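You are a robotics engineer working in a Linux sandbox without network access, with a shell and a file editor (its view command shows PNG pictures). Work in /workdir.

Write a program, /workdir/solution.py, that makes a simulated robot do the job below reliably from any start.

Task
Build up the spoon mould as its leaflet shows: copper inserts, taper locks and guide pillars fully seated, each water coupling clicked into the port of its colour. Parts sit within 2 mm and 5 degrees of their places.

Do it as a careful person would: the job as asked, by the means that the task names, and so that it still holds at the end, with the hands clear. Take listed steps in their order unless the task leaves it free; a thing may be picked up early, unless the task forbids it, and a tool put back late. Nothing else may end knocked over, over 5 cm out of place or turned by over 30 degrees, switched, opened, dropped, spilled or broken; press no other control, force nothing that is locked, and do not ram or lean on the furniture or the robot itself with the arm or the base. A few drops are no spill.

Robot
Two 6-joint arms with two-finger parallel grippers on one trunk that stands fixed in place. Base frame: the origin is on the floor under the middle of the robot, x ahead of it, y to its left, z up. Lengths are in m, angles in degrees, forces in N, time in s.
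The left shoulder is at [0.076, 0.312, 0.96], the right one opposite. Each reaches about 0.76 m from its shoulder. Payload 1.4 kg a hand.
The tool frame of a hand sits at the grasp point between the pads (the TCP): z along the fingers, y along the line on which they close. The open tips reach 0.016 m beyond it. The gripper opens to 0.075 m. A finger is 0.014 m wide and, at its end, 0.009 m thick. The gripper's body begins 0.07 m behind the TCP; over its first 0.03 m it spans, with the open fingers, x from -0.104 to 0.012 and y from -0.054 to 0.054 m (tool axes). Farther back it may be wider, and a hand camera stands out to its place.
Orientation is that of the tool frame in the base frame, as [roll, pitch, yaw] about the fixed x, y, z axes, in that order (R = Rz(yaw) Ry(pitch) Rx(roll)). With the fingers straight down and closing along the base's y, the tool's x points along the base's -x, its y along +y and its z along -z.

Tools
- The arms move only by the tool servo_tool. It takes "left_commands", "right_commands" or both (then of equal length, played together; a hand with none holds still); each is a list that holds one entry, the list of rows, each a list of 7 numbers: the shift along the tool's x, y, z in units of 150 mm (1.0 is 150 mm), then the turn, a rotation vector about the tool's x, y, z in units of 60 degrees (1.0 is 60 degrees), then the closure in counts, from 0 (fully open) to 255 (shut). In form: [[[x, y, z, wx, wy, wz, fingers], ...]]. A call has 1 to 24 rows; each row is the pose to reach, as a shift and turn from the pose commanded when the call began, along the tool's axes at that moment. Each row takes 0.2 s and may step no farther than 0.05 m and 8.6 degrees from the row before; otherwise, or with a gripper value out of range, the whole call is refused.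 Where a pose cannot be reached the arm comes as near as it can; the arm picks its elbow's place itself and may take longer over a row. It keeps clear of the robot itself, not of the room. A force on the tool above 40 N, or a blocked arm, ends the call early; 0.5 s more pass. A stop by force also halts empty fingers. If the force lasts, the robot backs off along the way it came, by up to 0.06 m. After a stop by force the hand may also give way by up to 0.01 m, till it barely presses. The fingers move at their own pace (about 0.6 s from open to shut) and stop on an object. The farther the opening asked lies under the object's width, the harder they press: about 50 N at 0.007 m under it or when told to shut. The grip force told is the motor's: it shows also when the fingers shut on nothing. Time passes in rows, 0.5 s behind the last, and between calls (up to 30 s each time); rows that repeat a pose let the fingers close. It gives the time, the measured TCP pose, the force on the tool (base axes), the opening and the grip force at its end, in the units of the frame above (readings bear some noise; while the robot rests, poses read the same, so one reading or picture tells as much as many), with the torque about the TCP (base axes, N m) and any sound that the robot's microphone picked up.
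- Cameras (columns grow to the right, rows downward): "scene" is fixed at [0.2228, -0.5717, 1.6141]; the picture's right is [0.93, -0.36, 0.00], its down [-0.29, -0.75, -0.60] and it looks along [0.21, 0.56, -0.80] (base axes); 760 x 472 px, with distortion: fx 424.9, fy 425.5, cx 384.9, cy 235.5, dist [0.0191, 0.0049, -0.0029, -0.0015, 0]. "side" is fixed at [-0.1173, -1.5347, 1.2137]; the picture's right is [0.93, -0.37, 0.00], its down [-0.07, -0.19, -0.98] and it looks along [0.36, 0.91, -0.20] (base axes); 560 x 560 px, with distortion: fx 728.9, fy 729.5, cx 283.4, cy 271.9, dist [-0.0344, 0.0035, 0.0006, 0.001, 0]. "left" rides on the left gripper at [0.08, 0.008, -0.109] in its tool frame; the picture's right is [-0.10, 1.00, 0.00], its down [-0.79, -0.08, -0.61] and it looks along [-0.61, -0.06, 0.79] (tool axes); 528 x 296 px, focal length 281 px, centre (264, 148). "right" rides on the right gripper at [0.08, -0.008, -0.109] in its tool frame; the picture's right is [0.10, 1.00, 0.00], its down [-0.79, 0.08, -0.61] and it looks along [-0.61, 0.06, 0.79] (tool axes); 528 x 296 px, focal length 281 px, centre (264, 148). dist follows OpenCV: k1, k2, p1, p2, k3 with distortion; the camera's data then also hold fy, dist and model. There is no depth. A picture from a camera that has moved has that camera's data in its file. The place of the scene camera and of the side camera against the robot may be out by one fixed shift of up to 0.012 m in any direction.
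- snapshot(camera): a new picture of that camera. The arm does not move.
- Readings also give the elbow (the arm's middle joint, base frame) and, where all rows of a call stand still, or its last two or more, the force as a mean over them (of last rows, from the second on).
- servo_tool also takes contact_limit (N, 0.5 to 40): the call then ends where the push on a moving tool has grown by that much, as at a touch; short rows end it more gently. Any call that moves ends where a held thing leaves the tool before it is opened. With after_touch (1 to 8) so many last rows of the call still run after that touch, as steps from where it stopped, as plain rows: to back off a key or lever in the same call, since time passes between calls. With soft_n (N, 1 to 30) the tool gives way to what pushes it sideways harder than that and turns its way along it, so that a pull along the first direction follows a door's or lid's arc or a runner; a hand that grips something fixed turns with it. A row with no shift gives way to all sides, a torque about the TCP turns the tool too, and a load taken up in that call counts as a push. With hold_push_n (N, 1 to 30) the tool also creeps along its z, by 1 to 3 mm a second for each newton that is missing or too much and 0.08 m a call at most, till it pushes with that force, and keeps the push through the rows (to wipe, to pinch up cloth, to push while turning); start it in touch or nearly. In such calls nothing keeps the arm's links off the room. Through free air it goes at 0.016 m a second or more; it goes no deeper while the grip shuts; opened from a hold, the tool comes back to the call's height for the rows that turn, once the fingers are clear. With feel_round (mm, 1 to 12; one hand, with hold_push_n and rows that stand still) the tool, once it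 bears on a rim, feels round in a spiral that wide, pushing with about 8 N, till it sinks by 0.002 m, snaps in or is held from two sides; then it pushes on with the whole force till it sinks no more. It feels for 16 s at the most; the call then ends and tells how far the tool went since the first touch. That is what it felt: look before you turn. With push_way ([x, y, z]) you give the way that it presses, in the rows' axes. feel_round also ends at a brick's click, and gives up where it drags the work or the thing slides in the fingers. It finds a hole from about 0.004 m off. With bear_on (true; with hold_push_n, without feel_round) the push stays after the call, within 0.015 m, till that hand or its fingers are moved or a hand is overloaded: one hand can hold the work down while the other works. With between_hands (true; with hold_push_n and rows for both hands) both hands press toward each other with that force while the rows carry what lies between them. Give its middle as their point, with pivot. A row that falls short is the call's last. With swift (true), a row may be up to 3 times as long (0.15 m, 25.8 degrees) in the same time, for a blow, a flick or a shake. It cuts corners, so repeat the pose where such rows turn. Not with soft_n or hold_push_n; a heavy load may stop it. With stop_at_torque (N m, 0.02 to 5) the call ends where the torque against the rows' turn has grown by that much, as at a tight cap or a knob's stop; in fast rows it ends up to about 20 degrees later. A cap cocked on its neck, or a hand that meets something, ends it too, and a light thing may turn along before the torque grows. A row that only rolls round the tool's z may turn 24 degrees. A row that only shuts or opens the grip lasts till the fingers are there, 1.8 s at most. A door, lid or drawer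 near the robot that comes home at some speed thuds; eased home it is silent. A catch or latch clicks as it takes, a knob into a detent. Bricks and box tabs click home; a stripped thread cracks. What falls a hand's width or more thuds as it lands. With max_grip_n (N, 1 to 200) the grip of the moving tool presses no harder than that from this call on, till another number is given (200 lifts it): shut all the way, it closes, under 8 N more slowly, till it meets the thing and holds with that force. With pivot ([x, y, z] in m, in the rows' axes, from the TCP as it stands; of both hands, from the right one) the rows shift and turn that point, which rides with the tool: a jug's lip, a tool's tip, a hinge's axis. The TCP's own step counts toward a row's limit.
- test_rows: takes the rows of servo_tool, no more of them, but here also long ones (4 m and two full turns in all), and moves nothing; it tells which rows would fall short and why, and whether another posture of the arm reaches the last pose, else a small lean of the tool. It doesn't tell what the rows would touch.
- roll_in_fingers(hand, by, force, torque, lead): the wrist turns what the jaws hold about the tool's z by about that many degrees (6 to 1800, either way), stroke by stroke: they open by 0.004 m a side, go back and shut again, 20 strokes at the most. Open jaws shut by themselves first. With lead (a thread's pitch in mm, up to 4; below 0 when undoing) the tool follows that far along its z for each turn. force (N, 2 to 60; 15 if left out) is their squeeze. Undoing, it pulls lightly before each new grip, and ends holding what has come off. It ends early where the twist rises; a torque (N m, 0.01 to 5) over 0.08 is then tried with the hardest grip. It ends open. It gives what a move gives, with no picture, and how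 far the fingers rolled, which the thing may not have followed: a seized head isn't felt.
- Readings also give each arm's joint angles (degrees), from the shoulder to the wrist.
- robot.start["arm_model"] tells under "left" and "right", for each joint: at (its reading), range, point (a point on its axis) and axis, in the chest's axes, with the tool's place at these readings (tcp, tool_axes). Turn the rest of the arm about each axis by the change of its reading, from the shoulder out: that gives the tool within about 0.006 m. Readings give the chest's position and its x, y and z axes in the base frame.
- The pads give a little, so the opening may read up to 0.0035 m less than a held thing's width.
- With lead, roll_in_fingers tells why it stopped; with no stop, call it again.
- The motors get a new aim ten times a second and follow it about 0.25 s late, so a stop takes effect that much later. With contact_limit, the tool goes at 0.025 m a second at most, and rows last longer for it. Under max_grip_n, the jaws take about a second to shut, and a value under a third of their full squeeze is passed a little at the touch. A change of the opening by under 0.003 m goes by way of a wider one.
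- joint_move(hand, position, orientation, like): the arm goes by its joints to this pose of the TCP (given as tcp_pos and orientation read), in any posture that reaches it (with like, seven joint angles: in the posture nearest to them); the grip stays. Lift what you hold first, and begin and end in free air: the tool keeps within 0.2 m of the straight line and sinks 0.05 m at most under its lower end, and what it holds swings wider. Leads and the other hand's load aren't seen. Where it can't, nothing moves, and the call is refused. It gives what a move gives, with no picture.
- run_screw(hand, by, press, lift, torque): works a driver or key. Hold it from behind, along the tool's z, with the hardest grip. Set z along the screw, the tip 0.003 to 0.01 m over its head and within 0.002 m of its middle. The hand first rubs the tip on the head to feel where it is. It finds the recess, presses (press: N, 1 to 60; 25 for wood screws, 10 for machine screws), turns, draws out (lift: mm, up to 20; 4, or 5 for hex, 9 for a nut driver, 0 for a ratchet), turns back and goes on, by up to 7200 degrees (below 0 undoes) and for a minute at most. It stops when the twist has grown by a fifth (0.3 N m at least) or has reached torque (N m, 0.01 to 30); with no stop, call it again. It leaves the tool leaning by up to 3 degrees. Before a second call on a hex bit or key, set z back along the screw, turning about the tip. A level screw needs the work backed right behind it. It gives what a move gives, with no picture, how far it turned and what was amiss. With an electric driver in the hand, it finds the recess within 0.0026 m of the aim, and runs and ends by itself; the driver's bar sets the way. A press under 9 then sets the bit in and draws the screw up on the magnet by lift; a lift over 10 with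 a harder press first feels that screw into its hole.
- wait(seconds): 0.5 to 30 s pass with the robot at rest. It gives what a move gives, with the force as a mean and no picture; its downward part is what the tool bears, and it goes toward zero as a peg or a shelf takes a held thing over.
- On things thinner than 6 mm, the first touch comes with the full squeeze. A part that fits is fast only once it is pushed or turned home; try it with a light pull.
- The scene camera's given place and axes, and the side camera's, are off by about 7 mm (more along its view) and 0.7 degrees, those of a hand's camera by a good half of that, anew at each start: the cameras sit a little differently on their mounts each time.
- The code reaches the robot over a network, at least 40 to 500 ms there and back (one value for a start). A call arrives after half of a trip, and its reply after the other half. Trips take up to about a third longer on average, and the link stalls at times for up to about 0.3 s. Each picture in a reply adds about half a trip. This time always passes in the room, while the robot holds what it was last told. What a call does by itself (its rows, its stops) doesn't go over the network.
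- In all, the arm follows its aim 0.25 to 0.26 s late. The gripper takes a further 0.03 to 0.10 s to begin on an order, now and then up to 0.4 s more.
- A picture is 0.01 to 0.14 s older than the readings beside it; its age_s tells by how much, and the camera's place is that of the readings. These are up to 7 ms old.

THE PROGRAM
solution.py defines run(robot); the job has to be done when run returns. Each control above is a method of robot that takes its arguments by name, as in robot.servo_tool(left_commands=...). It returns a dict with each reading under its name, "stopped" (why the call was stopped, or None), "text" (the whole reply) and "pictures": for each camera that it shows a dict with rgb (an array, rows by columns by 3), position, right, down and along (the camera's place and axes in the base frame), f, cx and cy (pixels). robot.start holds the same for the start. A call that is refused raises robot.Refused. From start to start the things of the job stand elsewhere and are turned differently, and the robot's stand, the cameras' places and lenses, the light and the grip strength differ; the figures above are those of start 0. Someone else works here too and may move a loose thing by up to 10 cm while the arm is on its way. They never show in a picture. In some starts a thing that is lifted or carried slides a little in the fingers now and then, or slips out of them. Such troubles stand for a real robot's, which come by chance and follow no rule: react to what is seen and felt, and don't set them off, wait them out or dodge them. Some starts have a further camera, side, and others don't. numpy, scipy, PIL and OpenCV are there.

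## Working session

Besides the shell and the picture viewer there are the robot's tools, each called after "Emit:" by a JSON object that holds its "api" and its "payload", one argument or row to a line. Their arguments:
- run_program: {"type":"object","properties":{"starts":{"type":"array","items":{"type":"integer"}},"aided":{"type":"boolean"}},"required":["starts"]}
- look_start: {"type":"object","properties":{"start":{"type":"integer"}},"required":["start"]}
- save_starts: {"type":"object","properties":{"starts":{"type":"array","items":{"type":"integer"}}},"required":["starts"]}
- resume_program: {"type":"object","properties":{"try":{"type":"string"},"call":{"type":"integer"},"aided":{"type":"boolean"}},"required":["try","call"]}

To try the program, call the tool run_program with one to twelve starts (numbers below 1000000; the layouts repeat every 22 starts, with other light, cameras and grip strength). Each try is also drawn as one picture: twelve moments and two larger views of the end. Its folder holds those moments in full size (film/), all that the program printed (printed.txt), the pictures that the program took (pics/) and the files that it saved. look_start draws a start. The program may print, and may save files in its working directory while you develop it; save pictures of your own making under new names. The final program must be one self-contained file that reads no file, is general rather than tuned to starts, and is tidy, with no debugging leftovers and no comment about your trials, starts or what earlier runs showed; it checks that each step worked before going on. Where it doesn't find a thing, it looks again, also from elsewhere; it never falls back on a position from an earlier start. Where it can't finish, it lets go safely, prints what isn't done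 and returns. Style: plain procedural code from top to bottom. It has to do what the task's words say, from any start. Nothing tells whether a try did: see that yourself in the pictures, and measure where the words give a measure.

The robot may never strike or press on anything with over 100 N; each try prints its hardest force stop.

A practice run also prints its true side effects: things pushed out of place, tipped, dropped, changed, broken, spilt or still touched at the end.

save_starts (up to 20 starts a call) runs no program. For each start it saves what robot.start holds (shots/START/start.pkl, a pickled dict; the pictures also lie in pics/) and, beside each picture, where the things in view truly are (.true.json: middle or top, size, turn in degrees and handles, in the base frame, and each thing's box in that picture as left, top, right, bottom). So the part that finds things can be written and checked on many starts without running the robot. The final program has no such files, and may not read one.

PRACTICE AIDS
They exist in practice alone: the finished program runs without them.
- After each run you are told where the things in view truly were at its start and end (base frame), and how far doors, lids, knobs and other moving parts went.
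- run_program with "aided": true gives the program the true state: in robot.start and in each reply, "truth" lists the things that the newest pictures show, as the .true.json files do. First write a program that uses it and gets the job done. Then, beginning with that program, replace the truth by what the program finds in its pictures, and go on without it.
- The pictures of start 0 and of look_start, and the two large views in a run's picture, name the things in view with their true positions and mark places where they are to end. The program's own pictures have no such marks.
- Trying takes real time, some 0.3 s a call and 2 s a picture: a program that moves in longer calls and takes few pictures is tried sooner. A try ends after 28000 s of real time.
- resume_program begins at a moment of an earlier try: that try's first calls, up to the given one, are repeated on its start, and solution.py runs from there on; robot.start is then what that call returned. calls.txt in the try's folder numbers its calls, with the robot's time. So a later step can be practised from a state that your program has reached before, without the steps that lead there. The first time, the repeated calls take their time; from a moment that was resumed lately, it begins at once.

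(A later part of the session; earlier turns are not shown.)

```bash
cd /workdir; ls; wc -l src/*; cat src/1_core.py src/2_move.py
```

```text
__pycache__
bak
base.py
chk.py
core.py
cr.py
dev.py
ld.py
lg.sh
lst.py
mk.sh
mo.py
moulds.pkl
old
partfits.pkl
pics
runs
shots
solution.py
src
start0
sub.py
t10.py
t11.py
t12.py
t13.py
t14.py
t15.py
t20.py
t21.py
t22.py
t23.py
t24.py
t25.py
t26.py
t27.py
t28.py
t29.py
t30.py
t31.py
t32.py
t33.py
t4.py
t5.py
t6.py
t7.py
t8.py
t9.py
v
  188 src/1_core.py
  158 src/2_move.py
  201 src/3_see.py
  149 src/4_mould.py
   80 src/5_parts.py
  174 src/6_room.py
  194 src/7_find.py
  168 src/8_plan.py
  160 src/9_look.py
  406 src/9_work.py
   60 src/9_zdev.py
 1938 total
"""Build up the spoon mould: inserts, taper locks, water couplings, guide pillars.

All planning is done in the mould's own frame: origin in the middle of the plate's top face,
x towards the leaflet, y towards the water ports, z up. Lengths are in metres unless a name
or comment says mm; joint angles are in degrees.
"""
import math
from types import SimpleNamespace as Record

import cv2
import numpy as np
from scipy.ndimage import map_coordinates
from scipy.optimize import least_squares
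from scipy.spatial.transform import Rotation

MM = 0.001
PLATE_HEIGHT = 0.78
TABLE = -0.040
UP = np.array([0.0, 0.0, 1.0])

# What is known during one run: the robot, its arms, the parts and the places.
S = Record()


# ---------------------------------------------------------------- geometry

def turn(vector):
    return cv2.Rodrigues(np.asarray(vector, float))[0]


def turn_vector(R):
    return Rotation.from_matrix(R[:3, :3]).as_rotvec()


def rot_x(degrees):
    return turn([math.radians(degrees), 0, 0])


def rot_y(degrees):
    return turn([0, math.radians(degrees), 0])


def rot_z(degrees):
    return turn([0, 0, math.radians(degrees)])


def frame(R=None, p=(0, 0, 0)):
    M = np.eye(4)
    if R is not None:
        M[:3, :3] = R
    M[:3, 3] = p
    return M


def inverse(M):
    return frame(M[:3, :3].T, -M[:3, :3].T @ M[:3, 3])


def apply(M, points):
    return np.asarray(points) @ M[:3, :3].T + M[:3, 3]


def apply_each(poses, points):
    return points @ poses[:, :3, :3].transpose(0, 2, 1) + poses[:, None, :3, 3]


def shifted(M, by):
    moved = M.copy()
    moved[..., :3, 3] += by
    return moved


def twist(x):
    return frame(turn(x[:3]), x[3:6])


def untwist(M):
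    return np.r_[turn_vector(M), M[:3, 3]]


def length(v):
    return np.linalg.norm(v, axis=-1)


def bearing(v):
    return math.degrees(math.atan2(v[1], v[0]))


def wrap(degrees):
    return (degrees + 180) % 360 - 180


def lean(M):
    """Angle between a thing's own z axis and the vertical."""
    return math.degrees(math.acos(np.clip(M[2, 2], -1, 1)))


def hand_axes(heading, tilt):
    """Fingers closing level, leaning from straight down towards the heading by tilt."""
    return rot_z(heading) @ rot_y(-tilt) @ np.diag([-1.0, 1.0, -1.0])


# ---------------------------------------------------------------- arm model

UPPER_ARM, FOREARM, FOREARM_BEND = 0.264, math.hypot(0.245, 0.06), math.atan2(0.06, 0.245)
WRIST_TO_TCP = np.array([0.044, 0.0, 0.1663])
JOINT_LOW = np.array([-140, -80, 22, -83, 10, -113])
JOINT_HIGH = np.array([165, 110, 165, 83, 170, 113])
CAMERA_MOUNT = frame(Rotation.from_matrix([[-0.0977, -0.7871, -0.6091], [0.9952, -0.0773, -0.0598],
                                           [0.0, -0.6120, 0.7909]]).as_matrix(), [0.0803, 0.0077, -0.1089])


def links(side, q):
    """Elbow, wrist and tool pose in the base frame for six joint angles."""
    R = rot_z(-side * q[0])
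    shoulder = np.array([0.06, 0.3 * side, 0.96]) + R @ [0.02, 0, 0]
    R = R @ rot_y(q[1])
    elbow = shoulder + R @ [0, 0, UPPER_ARM]
    R = R @ rot_y(q[2] - 90)
    wrist = elbow + R @ [0.245, 0, 0.06]
    R = R @ rot_y(q[3])
    flange = wrist + R @ [0.074, 0, 0]
    R = R @ rot_z(side * (q[4] - 90)) @ rot_x(-side * q[5]) @ rot_y(90)
    return elbow, wrist, frame(R, flange + R @ WRIST_TO_TCP)


def forward(side, q):
    return links(side, q)[2]


def backward(side, M):
    """Joint angles for one or many tool poses in the base frame; NaN where a pose is out of reach."""
    x, y, z = np.moveaxis(M[..., :3, 3] - M[..., :3, :3] @ WRIST_TO_TCP - [0.06, 0.3 * side, 0.96], -1, 0)
    swing = np.arctan2(y, x)
    c, s, up = np.cos(swing)[..., None], np.sin(swing)[..., None], M[..., 2, :3]
    ahead, aside = c * M[..., 0, :3] + s * M[..., 1, :3], c * M[..., 1, :3] - s * M[..., 0, :3]
    pitch, yaw = np.arctan2(-up[..., 2], ahead[..., 2]), np.arcsin(np.clip(aside[..., 2], -1, 1))
    out, rise = np.hypot(x, y) - 0.02 - 0.074 * np.cos(pitch), z + 0.074 * np.sin(pitch)
    cosine = (out ** 2 + rise ** 2 - UPPER_ARM ** 2 - FOREARM ** 2) / (2 * UPPER_ARM * FOREARM)
    bend = np.arccos(np.where(np.abs(cosine) <= 1, cosine, np.nan))
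    q2 = np.arctan2(out, rise) - np.arctan2(FOREARM * np.sin(bend), UPPER_ARM + FOREARM * cosine)
    q3 = bend + FOREARM_BEND
    along = np.cos(pitch) * ahead[..., 0] - np.sin(pitch) * up[..., 0]
    across = np.sin(pitch) * ahead[..., 0] + np.cos(pitch) * up[..., 0]
    roll = np.arctan2(np.cos(yaw) * aside[..., 0] - np.sin(yaw) * along, -across)
    return np.degrees(np.stack([-side * swing, q2, q3, pitch - q2 - q3 + math.pi / 2, math.pi / 2 + side * yaw, -side * roll], -1))


def tool_pose(arm, q=None):
    """Where the tool truly is, in the mould's frame, at the given or the last read joint angles."""
    return arm.fix @ arm.base @ forward(arm.side, (arm.q if q is None else q) + arm.offset) @ arm.wrist


def true_joints(arm, M):
    """Joint readings that put the tool truly at one or many poses, and how far they are from their limits."""
    q = backward(arm.side, inverse(arm.fix @ arm.base) @ M @ inverse(arm.wrist)) - arm.offset
    return q, np.nan_to_num(np.minimum(q - JOINT_LOW, JOINT_HIGH - q), nan=-1.0)


def joints_for(arm, M):
    """Joint readings that put the tool truly at M, or None."""
    q, spare = true_joints(arm, M)
    return q if spare.min() > 0 else None


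def point_rates(arm, q, point):
    """How a point of the tool moves per degree of each joint (3 by 6)."""
    here = apply(tool_pose(arm, q), point)
    return np.array([apply(tool_pose(arm, q + 0.01 * step), point) - here for step in np.eye(6)]).T / 0.01


def shoulder_of(arm):
    return apply(arm.base, [0.06, 0.3 * arm.side, 0.96])


def other_arm(arm):
    return S.arms[arm is S.arms[0]]


def new_arm(name, side):
    mirror = np.diag([1.0, side, 1.0, 1.0])
    mount = mirror @ CAMERA_MOUNT @ np.diag([side, 1.0, 1.0, 1.0])
    return Record(name=name, side=side, mount=mount, base=None, offset=np.zeros(6), wrist=np.eye(4), fix=np.eye(4),
                  calibration=np.zeros(18), sights=[], reading=np.zeros(6), slack=np.zeros(6), q=None, aim=None,
                  closure=0, width=0.075, table=None, held=None,
                  drag={1: np.array([0.35, 1.6, 1.1, 1.0, 1.1, 1.0]), -1: np.array([0.35, 1.9, 1.1, 1.0, 1.1, 1.0])})


# ---------------------------------------------------------------- moving an arm

# The joints are springs with dry friction: an aim has to lie beyond the wanted angle by the
# joint's drag, and by the give under whatever load the hand bears.
STIFFNESS = np.array([80.0, 80.0, 80.0, 10.0, 10.0, 10.0])
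PLAY = np.array([0.13, 0.11, 0.10, 0.08, 0.12, 0.0])
# How far the hand yields to each newton without the readings showing it.
SAG = 0.0005


def read(reply):
    for arm in S.arms:
        R = Rotation.from_euler('xyz', reply[arm.name + '_orientation'], degrees=True).as_matrix()
        q = backward(arm.side, frame(R, reply[arm.name + '_tcp_pos']))
        q = q if q[2] > 35 else np.delete(reply[arm.name + '_joint angles'], 2)
        arm.slack = np.clip(arm.slack + q - arm.reading, -PLAY, PLAY)
        arm.reading, arm.q, arm.width = q, q - arm.slack, reply[arm.name + '_gripper_width']
    return reply


def joint_move(arm, q):
    """Go to joint angles by the robot's own joint move, which also puts the aim at a known place."""
    M = forward(arm.side, q)
    angles = Rotation.from_matrix(M[:3, :3]).as_euler('xyz', degrees=True)
    read(S.robot.joint_move(hand=arm.name, position=M[:3, 3].tolist(), orientation=angles.tolist(),
                            like=np.insert(q, 2, 0).tolist()))
    arm.aim = q


def drive(arm, aims):
    """Play a list of joint aims, a row each or more where the step is long. Raises if stopped or if the part is lost."""
    steps, last = [], arm.aim
    for aim in aims:
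        for count in range(1, 200):
            part = [last + (aim - last) * i / count for i in range(count + 1)]
            poses = [forward(arm.side, q) for q in part]
            moves = np.array([untwist(inverse(a) @ b) for a, b in zip(poses, poses[1:])])
            if length(moves[:, 3:]).max() < 0.048 and length(moves[:, :3]).max() < math.radians(8.3):
                break
        steps += part[1:]
        last = aim
    for first in range(0, len(steps), 24):
        batch = steps[first:first + 24]
        back = inverse(forward(arm.side, arm.aim))
        moves = [untwist(back @ forward(arm.side, q)) for q in batch]
        rows = [(m[3:] / 0.15).tolist() + (m[:3] / math.radians(60)).tolist() + [arm.closure] for m in moves]
        reply = read(S.robot.servo_tool(**{arm.name + '_commands': [rows]}))
        arm.aim = batch[-1]
        S.heard += ' '.join(line for line in reply['text'].splitlines() if line.startswith('heard'))
        S.log.append(('drive', arm.name, arm.aim, arm.reading, reply[arm.name + '_ft_force'], reply['time_s'], reply['stopped'])); said(reply) #DEV
        if reply['stopped']:
            arm.aim = None
            raise RuntimeError(f"the {arm.name} arm was stopped: {reply['stopped']}")
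        if arm.held is not None and not holding(arm):
            raise RuntimeError(f'the part has left the {arm.name} hand')


def holding(arm):
    return arm.held is not None and arm.width > 0.55 * arm.held.width


def give(arm, q, push=0.0, point=(0, 0, 0)):
    """Extra joint aim that carries the held part and pushes a point of the tool down by push newtons."""
    torque = -push * point_rates(arm, q, point)[2] if push else np.zeros(6)
    if arm.held is not None:
        torque = torque + arm.held.shape.weight * point_rates(arm, q, arm.held.in_hand[:3, 3])[2]
    return np.degrees(np.degrees(torque) / STIFFNESS)


def most_push(arm, q, point):
    """The hardest push down that keeps the aim so near to the tool that the robot does not take it for blocked."""
    return 10 * 0.12 / length(point_rates(arm, q, (0, 0, 0)) @ (give(arm, q, 10, point) - give(arm, q)))


def drag(arm, way):
    return (arm.drag[1] * (1 + way) - arm.drag[-1] * (1 - way)) / 2


def follow(arm, path, learning=0.3):
    """Move through joint angles, leading each joint by its drag, and learn the drag from where it ends."""
    aims, last, way, run = [], arm.q, np.zeros(6), np.zeros(6)
    for q in path:
        step = q - last
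        moves = np.abs(step) > 0.12
        run = np.where(moves & (np.sign(step) != way), 0, run) + np.abs(step) * moves
        way = np.where(moves, np.sign(step), way)
        last = np.where(moves, q, last)
        aims.append(last + drag(arm, way) + give(arm, q))
    drive(arm, aims + aims[-1:])
    arm.slack = np.where(run > 0.5, way * PLAY, arm.slack)
    arm.q = arm.reading - arm.slack
    short = (last - arm.q) * way
    S.log.append(('follow', arm.name, last, aims[-1], arm.q, way, run, arm.held and arm.held.shape.weight)) #DEV
    for sign in (1, -1):
        learn = (way == sign) & (run > 1.0) & (np.abs(short) < 1.5)
        arm.drag[sign] = np.clip(arm.drag[sign] + learning * short * learn, 0.1, 3.0)


def joint_line(start, end, step=7.0):
    count = max(1, math.ceil(np.abs(end - start).max() / step))
    return [start + (end - start) * i / count for i in range(1, count + 1)]


def reach_near(arm, M):
    """Joint angles for a pose, with the hand leaning a little otherwise if that is what it takes; or None."""
    for extra in (0, 1, 2, 4, 7, 10, 14, 19, 25, -5, -10, -20):
        q = joints_for(arm, M @ frame(rot_y(-extra)))
        if q is not None:
            return q
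    return None


def reach(arm, M):
    q = reach_near(arm, M)
    if q is None:
        raise RuntimeError(f'a pose is out of the {arm.name} arm\'s reach')
    return q


def straight(arm, start, end, step=0.012):
    """Joint angles along a straight way between two tool poses."""
    move = untwist(inverse(start) @ end)
    count = max(1, math.ceil(max(length(move[3:]) / step, length(move[:3]) / 0.08)))
    return [reach(arm, start @ twist(move * i / count)) for i in range(1, count + 1)]


def closure_for(width):
    return int(np.clip(round(255 * (1 - width / 0.075)), 0, 255))


def set_grip(arm, width):
    arm.closure = closure_for(width)
    drive(arm, [arm.aim])


def settle(arm, point, target):
    """Aim a point of the tool with the two light wrist joints, so that the shoulder alone lowers it onto the target.

    Returns the joint angles at the target. Each try backs off and comes in from the same side.
    """
    bias, tries = np.zeros(6), np.zeros(6)
    side = np.r_[0, 0, 0, np.sign(point_rates(arm, arm.q, point)[2, 3:5]), 0]
    for tolerance in np.r_[np.linspace(0.6, 1.3, 10) * MM, math.inf]:
        q = arm.q.copy()
        for _ in range(2):
            rates = point_rates(arm, q, point)
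            q[[1, 3, 4]] += np.linalg.solve(rates[:, [1, 3, 4]], target - apply(tool_pose(arm, q), point))
        miss = rates * np.where(side != 0, q - arm.q, 0)
        S.log.append(('settle', arm.name, length(miss.sum(1)) / MM)); S.settles.append(round(float(length(miss.sum(1)) / MM), 1)) #DEV
        if length(miss.sum(1)) < tolerance:
            return q
        moves = length(miss.T) > tolerance / 2
        above = np.where(moves, q, arm.q)
        follow(arm, [above + moves * (bias + share * side) for share in (1.0, 1.3, 0.6, 0)], learning=0)
        tries += moves
        bias += moves * (above - arm.q) / (tries + 0.3)
```

```bash
cd /workdir; cat src/3_see.py src/4_mould.py
```

```text
# ---------------------------------------------------------------- pictures and edge fitting

# Corners of one finger in the tool's frame with the grip shut (mm), and the edges that show against the room.
FINGER = np.array([[7, 0, 16], [7, 2.6, 16], [-7, 0, 16], [7, 7.3, -10.6], [7, 22.5, -47], [-42, 1.4, -27.3],
                   [7, 24, -72], [7, 2, -72], [-78, 2, -72]], float)
FINGER_EDGES = [(1, 3, 10, -1), (3, 4, 12, -1), (0, 2, 4, 1), (2, 5, 14, 1), (0, 1, 1, -1)]


def make_view(picture):
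    rgb = picture['rgb']
    focal = np.array([picture['f'], picture.get('fy', picture['f'])])
    centre = np.array([picture['cx'], picture['cy']]) - 0.5
    if picture.get('dist') is not None:
        K = np.array([[focal[0], 0, centre[0]], [0, focal[1], centre[1]], [0, 0, 1]])
        rgb = cv2.undistort(rgb, K, np.array(picture['dist'], float))
    axes = Rotation.from_matrix(np.array([picture['right'], picture['down'], picture['along']]).T).as_matrix()
    free = np.zeros(rgb.shape[:2], np.uint8)
    free[3:-3, 3:-3] = 1
    image = cv2.GaussianBlur(np.sqrt(rgb.astype(np.float32) * 255), (0, 0), 0.6)
    return Record(rgb=rgb, image=image, ridges=edge_field(image, 0.8, 1.3), free=free, focal=focal, centre=centre,
                  pose=frame(axes, picture['position']))


def edge_field(image, before, after):
    """Edge direction (as a doubled angle) weighted by a saturating edge strength."""
    smooth = cv2.GaussianBlur(image, (0, 0), before)
    gx, gy = cv2.Sobel(smooth, -1, 1, 0) / 8, cv2.Sobel(smooth, -1, 0, 1) / 8
    a, b = (gx * gx - gy * gy).sum(2), 2 * (gx * gy).sum(2)
    return cv2.GaussianBlur(np.dstack([a, b]) / (np.hypot(a, b) + 25)[..., None], (0, 0), after)


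def project(view, points):
    local = apply(inverse(view.pose), points)
    return local[..., :2] / np.maximum(local[..., 2:], 0.005) * view.focal + view.centre


def sample(image, pixels):
    """Values of an image at pixel places of any shape; zero outside."""
    flat = pixels.reshape(-1, 2).astype(np.float32)
    padded = np.pad(flat, ((0, 1024 - len(flat) % 1024), (0, 0))).reshape(-1, 1024, 2)
    values = cv2.remap(image, padded, None, cv2.INTER_LINEAR)
    return values.reshape(-1, *image.shape[2:])[:len(flat)].reshape(*pixels.shape[:-1], *image.shape[2:])


def cover(view, points, margin=4):
    """Take the picture of a convex body out of what a view may use."""
    hull = cv2.convexHull(np.clip(project(view, points), -4000, 4000).round().astype(np.int32))
    cv2.fillConvexPoly(view.free, hull, 0)
    cv2.polylines(view.free, [hull], True, 0, 2 * margin)


def corners(low, high):
    return np.array([[x, y, z] for x in (low[0], high[0]) for y in (low[1], high[1]) for z in (low[2], high[2])], float)


def cover_fingers(view, margin):
    half = view.width / MM / 2
    bar = corners((-10, half - 36, -100), (9, half + 24, -64)) * [1, view.arm.side, 1]
    finger = FINGER + [0, half, 0]
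    for body in (finger[[0, 1, 2, 3, 5]], finger[[0, 3, 4, 5, 6, 7, 8]]):
        for mirror in (1, -1):
            cover(view, apply(view.pose @ inverse(view.arm.mount), body * [1, mirror, 1] * MM), margin)
    for body in (bar, corners((-30, -50, -95), (8, 50, -73))):
        cover(view, apply(view.pose @ inverse(view.arm.mount), body * MM), margin)


def hand_view(arm, margin=4):
    view = make_view(S.robot.snapshot(camera=arm.name)['pictures'][arm.name])
    view.arm, view.q, view.width, view.pose = arm, arm.q, arm.width, tool_pose(arm) @ arm.mount
    if margin:
        cover_fingers(view, margin)
    keep(view) #DEV
    return view


def line(a, b, count, sign=0):
    """Edge points as rows of place (mm), direction and sign: 1 if it is brighter on the right of the way."""
    a, b = np.array(a, float), np.array(b, float)
    along = 0.06 + 0.88 * (np.arange(count) + 0.5) / count
    return np.c_[a + (b - a) * along[:, None], np.tile((b - a) / length(b - a), (count, 1)), np.full(count, sign)]


def loop(points, z, spacing, sign=0):
    pairs = zip(points, np.roll(points, -1, 0))
    return np.vstack([line([*a, z], [*b, z], max(2, round(math.dist(a, b) / spacing)), sign) for a, b in pairs])


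def oblong(low, high, z, spacing, sign=0):
    return loop(np.array([low[:2], (high[0], low[1]), high[:2], (low[0], high[1])]), z, spacing, sign)


def ring(centre, radius, count, sign=0):
    a = np.arange(count) * 2 * math.pi / count
    spokes = np.c_[np.cos(a), np.sin(a), 0 * a]
    return np.c_[centre + radius * spokes, np.cross(UP, spokes), np.full(count, sign)]


def hidden_by(boxes, points, eye):
    """Which points lie behind any of these boxes, seen from the eye."""
    way = eye - points + 1e-9
    hidden = np.zeros(points.shape[:-1], bool)
    for low, high in boxes:
        a, b = (np.array(low) - points) / way, (np.array(high) - points) / way
        hidden |= np.maximum(np.minimum(a, b).max(-1), 0) < np.minimum(np.maximum(a, b).min(-1), 1)
    return hidden


def edge_pixels(view, outline, pose):
    """A thing's edge points in space and in the picture, with their normals there and their signs."""
    edges = outline(apply(inverse(pose), view.pose[:3, 3]) / MM)
    points = apply(pose, edges[:, :3] * MM)
    pixels = project(view, points)
    way = project(view, points + 1e-4 * edges[:, 3:6] @ pose[:3, :3].T) - pixels
    way /= length(way)[:, None] + 1e-12
    return points, pixels, np.c_[-way[:, 1], way[:, 0]], edges[:, 6]


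def match_edges(view, pixels, normals, signs, reach):
    """Distance along each normal to the likeliest edge within reach, and how far to trust it."""
    steps = np.arange(-reach - 1, reach + 1.01, 0.5)
    rays = pixels[:, None] + normals[:, None] * steps[:, None]
    across = (normals[:, ::-1] * [1, -1])[:, None]
    profile = sum(sample(view.image, rays + across * k) for k in (-1, 0, 1)) / 3
    change = profile[:, 2:] - profile[:, :-2]
    size, steps = length(change), steps[2:-2]
    peak = (size[:, 1:-1] >= size[:, 2:]) & (size[:, 1:-1] > size[:, :-2])
    peak &= (change.sum(2)[:, 1:-1] * signs[:, None] >= 0) & (sample(view.free, rays[:, 2:-2]) > 0)
    merit = peak * np.sqrt(size[:, 1:-1]) * np.exp(-0.5 * (steps / reach) ** 2)
    best, each = merit.argmax(1), np.arange(len(pixels))
    before, top, after = size[each, best], size[each, best + 1], size[each, best + 2]
    distance = steps[best] + 0.25 * np.clip((before - after) / np.minimum(before - 2 * top + after, -1e-6), -1, 1)
    return distance, (merit.max(1) > 0) * np.clip((top - 2) / 6, 0, 1)


def fit(views, outline, pose, axes, spread, reaches=(5, 4, 3, 2, 2)):
    """Move a thing till its edges lie on those in the views.

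    It turns about and shifts along `axes`; spread says how far it is expected to (3 angles, 3 lengths).
    """
    prior = np.diag(1 / np.r_[np.radians(spread[:3]), spread[3:]] ** 2)
    start, total = inverse(axes) @ pose, np.zeros(6)
    for reach in reaches:
        rates, gaps, trust, worth = [], [], [], []
        for view in views:
            points, pixels, normals, signs = edge_pixels(view, outline, pose)
            gap, weight = match_edges(view, pixels, normals, signs, reach)
            local = apply(inverse(view.pose), points)
            depth = np.maximum(local[:, 2:], 0.005)
            slope = normals * view.focal / depth
            slope = np.c_[slope, -(slope * local[:, :2] / depth).sum(1)] @ view.pose[:3, :3].T @ axes[:3, :3]
            shown = sample(view.free, pixels) > 0
            rates.append(np.c_[np.cross(apply(inverse(axes), points) - total[3:], slope), slope][shown])
            gaps.append(gap[shown])
            trust.append(weight[shown])
            worth.append(weight[shown] / (1 + shown.sum() / 40))
        (rates, gaps, trust, worth), step = map(np.concatenate, (rates, gaps, trust, worth)), np.zeros(6)
        for _ in range(6):
            weight = worth / (1 + ((gaps - rates @ step) / (reach / 2.5)) ** 2) ** 2 / 0.6 ** 2
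            information = rates.T @ (rates * weight[:, None])
            step = np.linalg.solve(information + prior, rates.T @ (weight * gaps) - prior @ total)
        total = total + step
        pose = axes @ twist(total) @ start
    share = (trust * (np.abs(gaps) < 1.0)).sum() / max(len(gaps), 1)
    return Record(pose=pose, share=share, count=len(gaps), information=information, moved=total)


def edge_scores(view, outline, pose, moves):
    """For each of many rigid moves of a thing: the summed edge support, and the number of points in view."""
    points, _, normals, _ = edge_pixels(view, outline, pose)
    pixels = project(view, apply_each(moves, points))
    doubled = np.c_[normals[:, 0] ** 2 - normals[:, 1] ** 2, 2 * normals[:, 0] * normals[:, 1]]
    shown = sample(view.free, pixels)
    return ((sample(view.ridges, pixels) * doubled).sum(2) * shown).sum(1), shown.sum(1)


def move_grid(axes, *ranges):
    """Rigid moves on a grid of three turns (degrees) about and three shifts along these axes."""
    grid = np.stack(np.meshgrid(*ranges, indexing='ij'), -1).reshape(-1, 6)
    moves = np.tile(np.eye(4), (len(grid), 1, 1))
    moves[:, :3, :3] = Rotation.from_rotvec(grid[:, :3], degrees=True).as_matrix()
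    moves[:, :3, 3] = grid[:, 3:]
    return axes @ moves @ inverse(axes)


def span(limit, step):
    return np.arange(-round(limit / step), round(limit / step) + 1) * step


def search(views, outline, pose, moves, axes, spread, tries=4):
    """Fit from the best supported of the moves; return the fit that explains most edges."""
    score = sum(edge_scores(view, outline, pose, moves)[0] for view in views)
    probe = np.vstack([edge_pixels(views[0], outline, pose)[0][::9], axes[:3, 3] + 0.1 * axes[:3, 2]])
    pixels = project(views[0], apply_each(moves, probe))
    fits = []
    for _ in range(tries):
        best = score.argmax()
        fits.append(fit(views, outline, moves[best] @ pose, moves[best] @ axes, spread, (6, 4, 3, 2, 2)))
        score[np.median(length(pixels - pixels[best]), axis=1) < 4] = -1e9
    return max(fits, key=lambda found: found.share * found.count)


# ---------------------------------------------------------------- the mould and the calibration

# Solid blocks of the mould and the two racks beside it: low and high corner, mm.
PLATE = ((-90, -122, -40), (90, 122, 0))
RUNNER = ((-48.2, -12.9, 0), (48.2, 12.9, 10.9))
MANIFOLD = ((-44.4, 127.6, -40), (44.4, 168, -5.9))
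BED = ((-90, -146, -40), (90, 171, -26.2))
RACKS = [((-100, -248.6, -40), (100, -200, -13.6)), ((-3.2, 214.1, -40), (93.4, 255, -20))]
# The next work place: its rig, its leaflet and its hoses.
NEIGHBOURS = [((15, -800, -40), (130, -338, 35)), ((150, -800, -40), (360, -410, 230)), ((-195, -800, -40), (-40, -415, -24))]
TABLE_LOW, TABLE_HIGH = np.array([-235, -420]), np.array([300, 315])
SEAT_DEPTH = {'insert': 0.013, 'lock': 0.012, 'red': 0.014, 'blue': 0.014, 'pillar': 0.026, 'thick': 0.026}


def new_places():
    """Where the parts go, in the order of the leaflet; mouth is the middle of the opening (mm)."""
    rows = [('insert', (x, y, 0)) for x in (31, -31) for y in (47, -47)]
    rows += [('lock', (72, 0, 0)), ('lock', (-72, 0, 0)), ('red', (24, 147.8, -5.9)), ('blue', (-24, 147.8, -5.9))]
    rows += [('pillar', (66, 102, 0)), ('pillar', (66, -102, 0)), ('pillar', (-66, 102, 0)), ('thick', (-66, -102, 0))]
    return [Record(kind=kind, mouth=np.array(mouth, float), part=None, misses=0) for kind, mouth in rows]


def mouth_pose(place):
    """A part's pose just as it enters its place."""
    return frame(rot_z(math.copysign(90, place.mouth[1])), place.mouth * MM)


def seat_pose(place):
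    return shifted(mouth_pose(place), -UP * SEAT_DEPTH[place.kind])


def rim(edges, chamfer, eye):
    """The dark edge of a chamfered opening: the chamfer's foot where its face shows, else its top."""
    inward = np.cross(UP, edges[:, 3:6])
    shows = ((eye - edges[:, :3]) * (inward + UP)).sum(1) > 0
    edges[:, :3] -= chamfer * np.where(shows[:, None], UP, inward)
    return edges


def mould_outline(eye):
    """The edges of the mould, its racks and the parts that are home, as far as they show from the eye."""
    edges = [oblong(*PLATE, 0, 9), oblong(*RUNNER, RUNNER[1][2], 8), oblong(*MANIFOLD, MANIFOLD[1][2], 8, -1),
             oblong(*BED, BED[1][2], 12)] + [oblong(low, high, high[2], 12, -1) for low, high in RACKS]
    blocks = [RUNNER, MANIFOLD, (PLATE[0], (90, 122, -3))] + RACKS
    for place in S.places:
        x, y, _ = place.mouth
        if place.kind == 'insert':
            sides = oblong((x - 19.2, y - 31.2), (x + 19.2, y + 31.2), 0, 6.5, 1)
            sides = sides[(sides[:, :2] - [x, y]) @ [-1, 1] * np.sign(y) < 40]
            edges.append(sides if place.part else rim(sides, 1.5, eye))
        elif place.kind in ('red', 'blue'):
            edges.append(ring(place.mouth, 15.1, 18, 1))
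        elif not place.part:
            edges.append(rim(ring(place.mouth, 7.9 if place.kind == 'pillar' else 9.9, 16, 1), 1.3, eye))
        if place.part:
            R, foot = seat_pose(place)[:3, :3], seat_pose(place)[:3, 3] / MM
            own = place.part.shape.outline((eye - foot) @ R)[::2]
            own = own[own[:, 2] > SEAT_DEPTH[place.kind] / MM - 0.1]
            edges.append(np.c_[own[:, :3] @ R.T + foot, own[:, 3:6] @ R.T, own[:, 6]])
            core = [1, 1, 1] if place.kind == 'insert' else [0.7, 0.7, 1]
            blocks += [np.sort(np.multiply(box, core) @ R.T, 0) + foot for box in place.part.shape.boxes]
    edges = np.vstack(edges)
    return edges[~hidden_by([(np.add(low, 0.3), np.add(high, -0.3)) for low, high in blocks], edges[:, :3], eye)]


def find_mould(view):
    """The mould's pose in the base frame from a fixed camera's picture, or None."""
    cell, half = 0.003, 54
    x, y = np.meshgrid(np.arange(0.1, 1.0, cell), np.arange(-0.6, 0.6, cell))
    above = sample(view.image, project(view, np.dstack([x, y, np.full_like(x, PLATE_HEIGHT)])))
    field = edge_field(above, 0.3, 0.6)
    edges = mould_outline(np.array([0, 0, 1000.0]))
    edges = edges[np.abs(edges[:, 2]) < 3]
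    found = []
    for yaw in range(-90, 90, 3):
        cells = np.round(edges[:, :3] @ rot_z(yaw).T * MM / cell).astype(int) + half
        way = edges[:, 3:6] @ rot_z(yaw).T
        pattern = np.zeros((2 * half + 1, 2 * half + 1, 2), np.float32)
        pattern[cells[:, 1], cells[:, 0]] = np.c_[way[:, 1] ** 2 - way[:, 0] ** 2, -2 * way[:, 0] * way[:, 1]]
        _, score, _, (i, j) = cv2.minMaxLoc(cv2.matchTemplate(field, pattern, cv2.TM_CCORR))
        for flip in (0, 180):
            pose = frame(rot_z(yaw + flip), [x[0, i + half], y[j + half, 0], PLATE_HEIGHT])
            found.append((score / len(edges) + 0.3 * np.clip(port_contrast(view, pose), -0.3, 0.3), pose))
    pose = max(found, key=lambda pair: pair[0])[1]
    best = fit([view], mould_outline, pose, pose, [0.7, 0.7, 3, 0.01, 0.01, 0.005], (3, 2, 2, 1.5))
    S.log.append(('mould', best.share, port_contrast(view, best.pose))) #DEV
    return best.pose if best.share > 0.45 and port_contrast(view, best.pose) > 0.1 else None


def port_contrast(view, pose):
    """How much redder the red port's ring is than the blue one's."""
    colours = [sample(view.image, project(view, apply(pose, ring(place.mouth, 11, 16)[:, :3] * MM))).mean(0)
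               for place in S.places if place.kind in ('red', 'blue')]
    red, blue = [(c[0] - c[2]) / (c.mean() + 1) for c in colours]
    return red - blue


def finger_outline(eye):
    return np.vstack([line((FINGER[a] + [0, 37.5, 0]) * [1, m, 1], (FINGER[b] + [0, 37.5, 0]) * [1, m, 1], count, sign * m)
                      for m in (1, -1) for a, b, count, sign in FINGER_EDGES])


def measure_mount(arm, views):
    """Where the camera sits on the hand, from pictures of the open fingers. False if they are not found."""
    bare = [Record(**{**vars(view), 'pose': arm.mount, 'free': np.ones_like(view.free)}) for view in views]
    axes = frame(arm.mount[:3, :3])
    moves = move_grid(axes, 0, 0, 0, span(0.010, MM), span(0.010, MM), span(0.018, 3 * MM))
    found = search(bare, finger_outline, np.eye(4), moves, axes, [0.3, 0.3, 0.3, 0.005, 0.005, 0.008], 2)
    S.log.append(('mount', arm.name, found.share)) #DEV
    if found.share > 0.6:
        arm.mount = inverse(found.pose) @ arm.mount
    return found.share > 0.6


def sight_mould(view, doubts):
    """Correct a hand view's pose by the mould in it, searching ever wider (degrees). Returns the fit, or None."""
    for doubt in doubts:
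        moves = move_grid(view.pose, span(doubt, 0.5), span(doubt, 0.5), span(0.7 * doubt, 2), 0, 0, 0)
        spread = np.repeat([1, 0.005], 3) * (0.6 if doubt < 4 else 3)
        found = search([view], mould_outline, np.eye(4), moves, view.pose, spread, min(8, len(moves)))
        found = fit([view], mould_outline, found.pose, view.pose, spread) if doubt else found
        S.log.append(('sight', view.arm.name, doubt, found.share, found.count, untwist(inverse(view.pose) @ found.pose @ view.pose))) #DEV
        if found.share > 0.7 and found.count > (35 if doubt < 4 else 100):
            view.pose = inverse(found.pose) @ view.pose
            return found
    return None


def calibrate(arm):
    """Fit where an arm stands, its joint offsets and the set of its hand to its sightings of the mould."""
    usual = np.r_[0, math.radians(-0.8), np.zeros(13), -0.0015, 0, -0.002]
    spread = np.r_[np.radians([0.5, 0.6, 1.5]), 0.012, 0.012, 0.003, [1.8] * 6, np.radians([0.2] * 3), [0.001] * 3]
    shoulder = frame(p=[0.06, 0.3 * arm.side, 0.96])

    def misfit(scaled):
        x = usual + scaled * spread
        arm.base = twist(np.r_[0, 0, x[2:6]]) @ S.base @ shoulder @ frame(turn([x[0], x[1], 0])) @ inverse(shoulder)
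        arm.offset, arm.wrist = x[6:12], twist(x[12:])
        errors = []
        for sight in arm.sights:
            gap = inverse(sight.pose) @ arm.base @ forward(arm.side, sight.q + arm.offset) @ arm.wrist @ arm.mount
            error = sight.weight @ np.r_[cv2.Rodrigues(gap[:3, :3])[0].ravel(), gap[:3, 3]]
            errors.append(error / (1 + (error @ error) / 30) ** 0.25)
        return np.concatenate(errors + [scaled])

    arm.calibration = least_squares(misfit, arm.calibration, method='lm', max_nfev=200, xtol=1e-4, ftol=1e-4).x
    misfit(arm.calibration)
```

```bash
cd /workdir; cat src/5_parts.py src/6_room.py
```

```text
# ---------------------------------------------------------------- the parts

def turned_outline(profile, sign):
    """Outline of a turned part with this profile of (height, radius), mm. The outside is to the right of the way."""
    heights, radii = np.array(profile, float).T
    slopes = np.arctan2(np.diff(radii), np.diff(heights) + 1e-9)
    bulges = np.diff(np.r_[math.pi / 2, slopes, -math.pi / 2]) < -0.3
    rims = np.vstack([ring((0, 0, z), r, max(14, round(3 * r))) for z, r in zip(heights[bulges], radii[bulges])])
    depths = np.linspace(-1, 1, 49)[:, None] ** 3 * 40 + np.linspace(-1, 1, 49)[:, None] * 20

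    def outline(eye):
        edges, out = [rims], [rims[:, :3] * [1, 1, 0]]
        for (z0, r0), (z1, r1) in zip(profile, profile[1:]):
            cosine = (r0 + (r1 - r0) / max(z1 - z0, 1e-6) * (eye[2] - z0)) / max(length(eye[:2]), 1e-6)
            if z1 - z0 > 2.9 and abs(cosine) < 1:
                for way in (1, -1):
                    spoke = rot_z(bearing(eye) + way * math.degrees(math.acos(cosine)))[:, 0]
                    edges.append(line(spoke * r0 + UP * z0, spoke * r1 + UP * z1, max(3, round((z1 - z0) / 2.5)), 0))
                    out.append(np.tile(spoke, (len(edges[-1]), 1)))
        edges, out = np.vstack(edges), np.vstack(out)
        sight = (edges[:, :3] - eye) / length(edges[:, :3] - eye)[:, None]
        rays = edges[:, None, :3] + sight[:, None] * depths
        inside = length(rays[..., :2]) < np.interp(rays[..., 2], heights + 1e-6 * np.arange(len(heights)), radii, 0, 0) - 0.3
        edges[:, 3:6] *= np.sign((np.cross(sight, edges[:, 3:6]) * out).sum(1) + 1e-9)[:, None]
        edges[:, 6] = sign
        return edges[~inside.any(1)]

    return outline


def turned_shape(profile, bodies, weight, sign=0):
    """bodies are the plain cylinders that stand for it when keeping clear: bottom, top and radius."""
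    points = np.vstack([ring((0, 0, z), r, 10)[:, :3] for a, b, r in bodies for z in np.linspace(a, b, 2 + int(b - a) // 10)])
    return Record(outline=turned_outline(profile, sign), points=points * MM, weight=weight, height=profile[-1][0] * MM,
                  bodies=bodies, boxes=[((-r, -r, a), (r, r, b)) for a, b, r in bodies])


def pillar_shape(r, weight):
    profile = [(0, r - 1.5), (1.5, r), (26, r), (26, r + 3), (30, r + 3), (30, r), (68, r), (74.5, r - 1.3), (76, r - 2.8)]
    return turned_shape(profile, [(0, 26, r), (26, 30, r + 3), (30, 76, r)], weight)


def coupling_shape():
    profile = [(0, 3.6), (1.5, 4.9), (14, 4.9), (14, 8.8), (15, 9.4), (31, 9.4), (32, 8.7), (32, 4.3), (37, 4.3), (38, 3.6),
               (41, 3.6), (42, 4.3), (45.2, 4.3), (46, 3.8)]
    return turned_shape(profile, [(0, 14, 5), (14, 32, 10), (32, 46, 4.5)], 0.4)


# An insert seen from above, with its bowl towards +x (mm).
INSERT = np.array([(-31, -19), (31, -19), (31, 8.5), (20.5, 19), (-31, 19)], float)
INSERT_HEIGHT = 24
BOWL = np.array([(-27, 4.2), (-11.5, 6.8), (-5, 11), (5, 12.7), (15, 11), (22, 6.5), (25, 0)])
BOWL_EDGES = loop(np.vstack([BOWL, BOWL[-2::-1] * [1, -1]]), INSERT_HEIGHT, 4)


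def insert_outline(eye):
    ways = np.roll(INSERT, -1, 0) - INSERT
    facing = ((eye[:2] - INSERT) * ways[:, ::-1] * [1, -1]).sum(1) > 0
    edges = [BOWL_EDGES] if eye[2] > INSERT_HEIGHT + 0.3 * length(eye) else []
    for i, (a, b) in enumerate(zip(INSERT, np.roll(INSERT, -1, 0))):
        for z, seen in ((INSERT_HEIGHT, eye[2] > INSERT_HEIGHT), (0.8, eye[2] < 0)):
            if seen or facing[i]:
                edges.append(line([*a, z], [*b, z], round(math.dist(a, b) / 3.5)))
        if facing[i] != facing[i - 1]:
            edges.append(line([*a, 0], [*a, INSERT_HEIGHT], 8))
    return np.vstack(edges)


def insert_shape():
    box = ((-31, -19, 0), (31, 19, INSERT_HEIGHT))
    points = np.vstack([loop(INSERT, z, 9)[:, :3] for z in (0, 12, 24)] + [np.c_[INSERT, np.full(5, z)] for z in (0, 24)])
    return Record(outline=insert_outline, points=points * MM, weight=4.0, height=INSERT_HEIGHT * MM, boxes=[box])


SHAPES = {'insert': insert_shape(), 'red': coupling_shape(), 'blue': coupling_shape(),
          'lock': turned_shape([(0, 8.5), (1.3, 9.8), (12, 9.8), (12, 12.9), (22.5, 12.9), (22.5, 10), (33.5, 7.7), (34.5, 7)],
                               [(0, 12, 10), (12, 22, 13.5), (22, 35, 10.5)], 1.0, 1),
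          'pillar': pillar_shape(8, 1.2), 'thick': pillar_shape(10, 1.8)}


# ---------------------------------------------------------------- keeping clear

# The robot's beam and the feet of its arms, with a berth (base frame, mm).
TRUNK = [((-100, -460, 600), (195, 460, 850)), ((-30, 220, 850), (150, 380, 1040)), ((-30, -380, 850), (150, -220, 1040))]
# The leaflet's face in a frame of its own, whose z runs up the sheet from the middle of its lower edge.
LEAFLET, LEAFLET_LEAN = ((0, -210, 0), (60, 210, 297)), 27


def filled(low, high, spacing):
    """Points all over the faces of a box."""
    axes = [np.linspace(a, b, max(2, math.ceil((b - a) / spacing) + 1)) for a, b in zip(low, high)]
    points = np.stack(np.meshgrid(*axes), -1).reshape(-1, 3)
    return points[((points == low) | (points == high)).any(1)]


def finger_points():
    """Points on the wedge of one finger (mm)."""
    points = []
    for z in (16, 11, 6, 0, -6, -13, -21, -30, -42, -55, -70):
        far, thick = max(-7 - 1.1 * (16 - z), -100), np.interp(z, [-47, -11, 16], [23, 9, 6])
        points += [(x, y, z) for x in np.linspace(7, far, min(3 + (16 - z) // 9, 8)) for y in (0, thick)]
    return np.array(points)


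FINGER_POINTS = finger_points()
BODY_POINTS = np.vstack([filled((-104, -56, -100), (12, 56, -70), 15), filled((-80, -36, -200), (-8, 36, -100), 24),
                         filled((14, -8, -126), (80, 8, -114), 16),
                         filled((-21, -13, -21), (21, 13, -1), 14) @ rot_y(-38).T[[1, 0, 2]] + [80, 0, -109]])


def fingers_at(width):
    finger = FINGER_POINTS * MM + [0, width / 2, 0]
    return np.vstack([finger, finger * [1, -1, 1]])


def hand_points(width):
    return np.vstack([fingers_at(width), BODY_POINTS * MM])


def block(pose, low, high, round_=False):
    """An obstacle: a box in a frame of its own (mm), or the upright cylinder inside that box."""
    middle = apply(pose, np.add(low, high) / 2 * MM)
    return Record(inward=inverse(frame(pose[:3, :3], middle)), middle=middle, half=np.subtract(high, low) / 2 * MM, round=round_)


def arm_blocks(arm):
    """An arm as obstacles, with the berth that the robot itself insists on."""
    M, (elbow, wrist, _) = tool_pose(arm), links(arm.side, arm.q)
    along = rot_z(bearing(wrist - elbow)) @ rot_y(-math.degrees(math.asin((wrist - elbow)[2] / FOREARM)))
    return [block(M, (-130, -80, -260), (40, 80, -45)), block(M, (-70, -70, -45), (30, 70, 40)),
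            block(M, (40, -45, -150), (125, 45, -75)), block(arm.base @ frame(along, elbow), (-60, -65, -75), (310, 65, 65))]


def part_blocks(part):
    return [block(part.pose, *box, part.kind != 'insert') for box in part.shape.boxes]


def fixtures():
    things = [block(np.eye(4), *box) for box in [PLATE, RUNNER, MANIFOLD, BED] + RACKS + NEIGHBOURS]
    return things + [block(S.base, *box) for box in TRUNK] + ([] if S.leaflet is None else [block(S.leaflet, *LEAFLET)])


def bodies(*without):
    return [body for part in S.parts if part.pose is not None and all(part is not one for one in without)
            for body in part_blocks(part)]


def scenery(without=None):
    return fixtures() + bodies(without)


def obstacles(arm, without=None):
    """All that an arm has to keep clear of."""
    return scenery(without) + arm_blocks(other_arm(arm))


def hidden(things, points, eye):
    """Which points lie behind any of these things, seen from the eye."""
    middle, behind = points.mean(0), np.zeros(len(points), bool)
    size, way = length(points - middle).max(), eye - middle
    for thing in things:
        nearest = middle + way * np.clip((thing.middle - middle) @ way / (way @ way), 0, 1)
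        if length(thing.middle - nearest) < length(thing.half) + size:
            behind |= hidden_by([(MM - thing.half, thing.half - MM)], apply(thing.inward, points), apply(thing.inward, eye))
    return behind


def distances(thing, points):
    out = np.abs(apply(thing.inward, points)) - thing.half
    if thing.round:
        out = np.stack([length(out[..., :2] + thing.half[:2]) - thing.half[0], out[..., 2]], -1)
    return length(np.maximum(out, 0)) + np.minimum(out.max(-1), 0)


def clearance(points, things, enough=0.03, floor=TABLE):
    """Smallest distance from the points to the table or a thing, up to what is enough."""
    least = min(enough, points[:, 2].min() - floor)
    low, high = points.min(0), points.max(0)
    for thing in things:
        if length(np.clip(thing.middle, low, high) - thing.middle) < length(thing.half) + least:
            least = min(least, distances(thing, points).min())
    return least


def carried_points(arm):
    points = hand_points(arm.width)
    return points if arm.held is None else np.vstack([points, apply(arm.held.in_hand, arm.held.shape.points)])


def upright_path(arm, M, rise):
    """Joint angles on the way straight up from a pose, or None."""
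    heights = np.linspace(0, rise, 1 + math.ceil(rise / 0.025))[1:]
    path = [reach_near(arm, shifted(M, UP * height)) for height in heights]
    return None if any(q is None for q in path) else path


def route(arm, goal):
    """Up, across and down to the goal's joint angles, no higher than the things on the way demand."""
    here, there, points, things = tool_pose(arm), tool_pose(arm, goal), carried_points(arm), obstacles(arm, arm.held)
    ends = [clearance(apply(M, points), things) for M in (here, there)]
    best, best_room = joint_line(arm.q, goal), -1.0
    floor = TABLE + 0.062 * (length((there - here)[:2, 3]) > 0.06)
    for height in np.arange(min(here[2, 3], there[2, 3]), 0.26, 0.02):
        up, down = (upright_path(arm, M, max(0.0, height - M[2, 3])) for M in (here, there))
        if up is None or down is None:
            continue
        start, end = ([arm.q] + up)[-1], ([goal] + down)[-1]
        room = min(clearance(apply(tool_pose(arm, q), points), things, floor=floor) for q in [start] + joint_line(start, end, 2.5))
        if room > best_room:
            best, best_room = up + joint_line(start, end) + ([goal] + down)[-2::-1], room
        if room > 0.022 or (room > 0.8 * min(ends) > 0.004 and np.abs(end - start).max() < 6):
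            break
    return best


def travel(arm, M):
    """Take a hand to a pose, with the other arm out of the way unless it holds a part."""
    if other_arm(arm).held is None:
        park(other_arm(arm))
    arm.fix = frame(p=-UP * SAG * (arm.held.shape.weight if arm.held else 0))
    follow(arm, route(arm, reach(arm, M)))


def rest_joints(arm):
    return backward(arm.side, frame(hand_axes(0, 0), [0.25, 0.42 * arm.side, 1.0]))


def parked(arm):
    return np.abs(arm.q - rest_joints(arm)).max() < 6


def park(arm):
    if not parked(arm):
        follow(arm, route(arm, rest_joints(arm)))


def viewpoint(arm, target, distance, steepness, swing=0.0, heading=None):
    """A pose of the hand from which its camera sees the target just below the fingers, or None.

    It looks down by about `steepness`, along `heading` or else turned by `swing` from straight out.
    """
    heading = bearing(target - shoulder_of(arm)) + swing if heading is None else heading
    ray = np.array([0, -0.22, 1]) / math.hypot(0.22, 1)
    points, things = carried_points(arm), obstacles(arm, arm.held)
    changes = [(abs(a) / 20 + abs(b) / 10 + abs(c - 1) / 0.2, a, b, c) for a in span(60, 15) for b in span(30, 5)
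               for c in (0.85, 1, 1.15, 1.3, 1.5, 1.8)]
    for _, a, b, c in sorted(changes):
        R = hand_axes(heading + a, 65 - steepness - b) @ arm.mount[:3, :3]
        M = frame(R, target - R @ ray * distance * c) @ inverse(arm.mount)
        if true_joints(arm, M)[1].min() > 5 and steepness + b > 10 and clearance(apply(M, points), things, 0.05) > S.caution:
            return M
    return None
```

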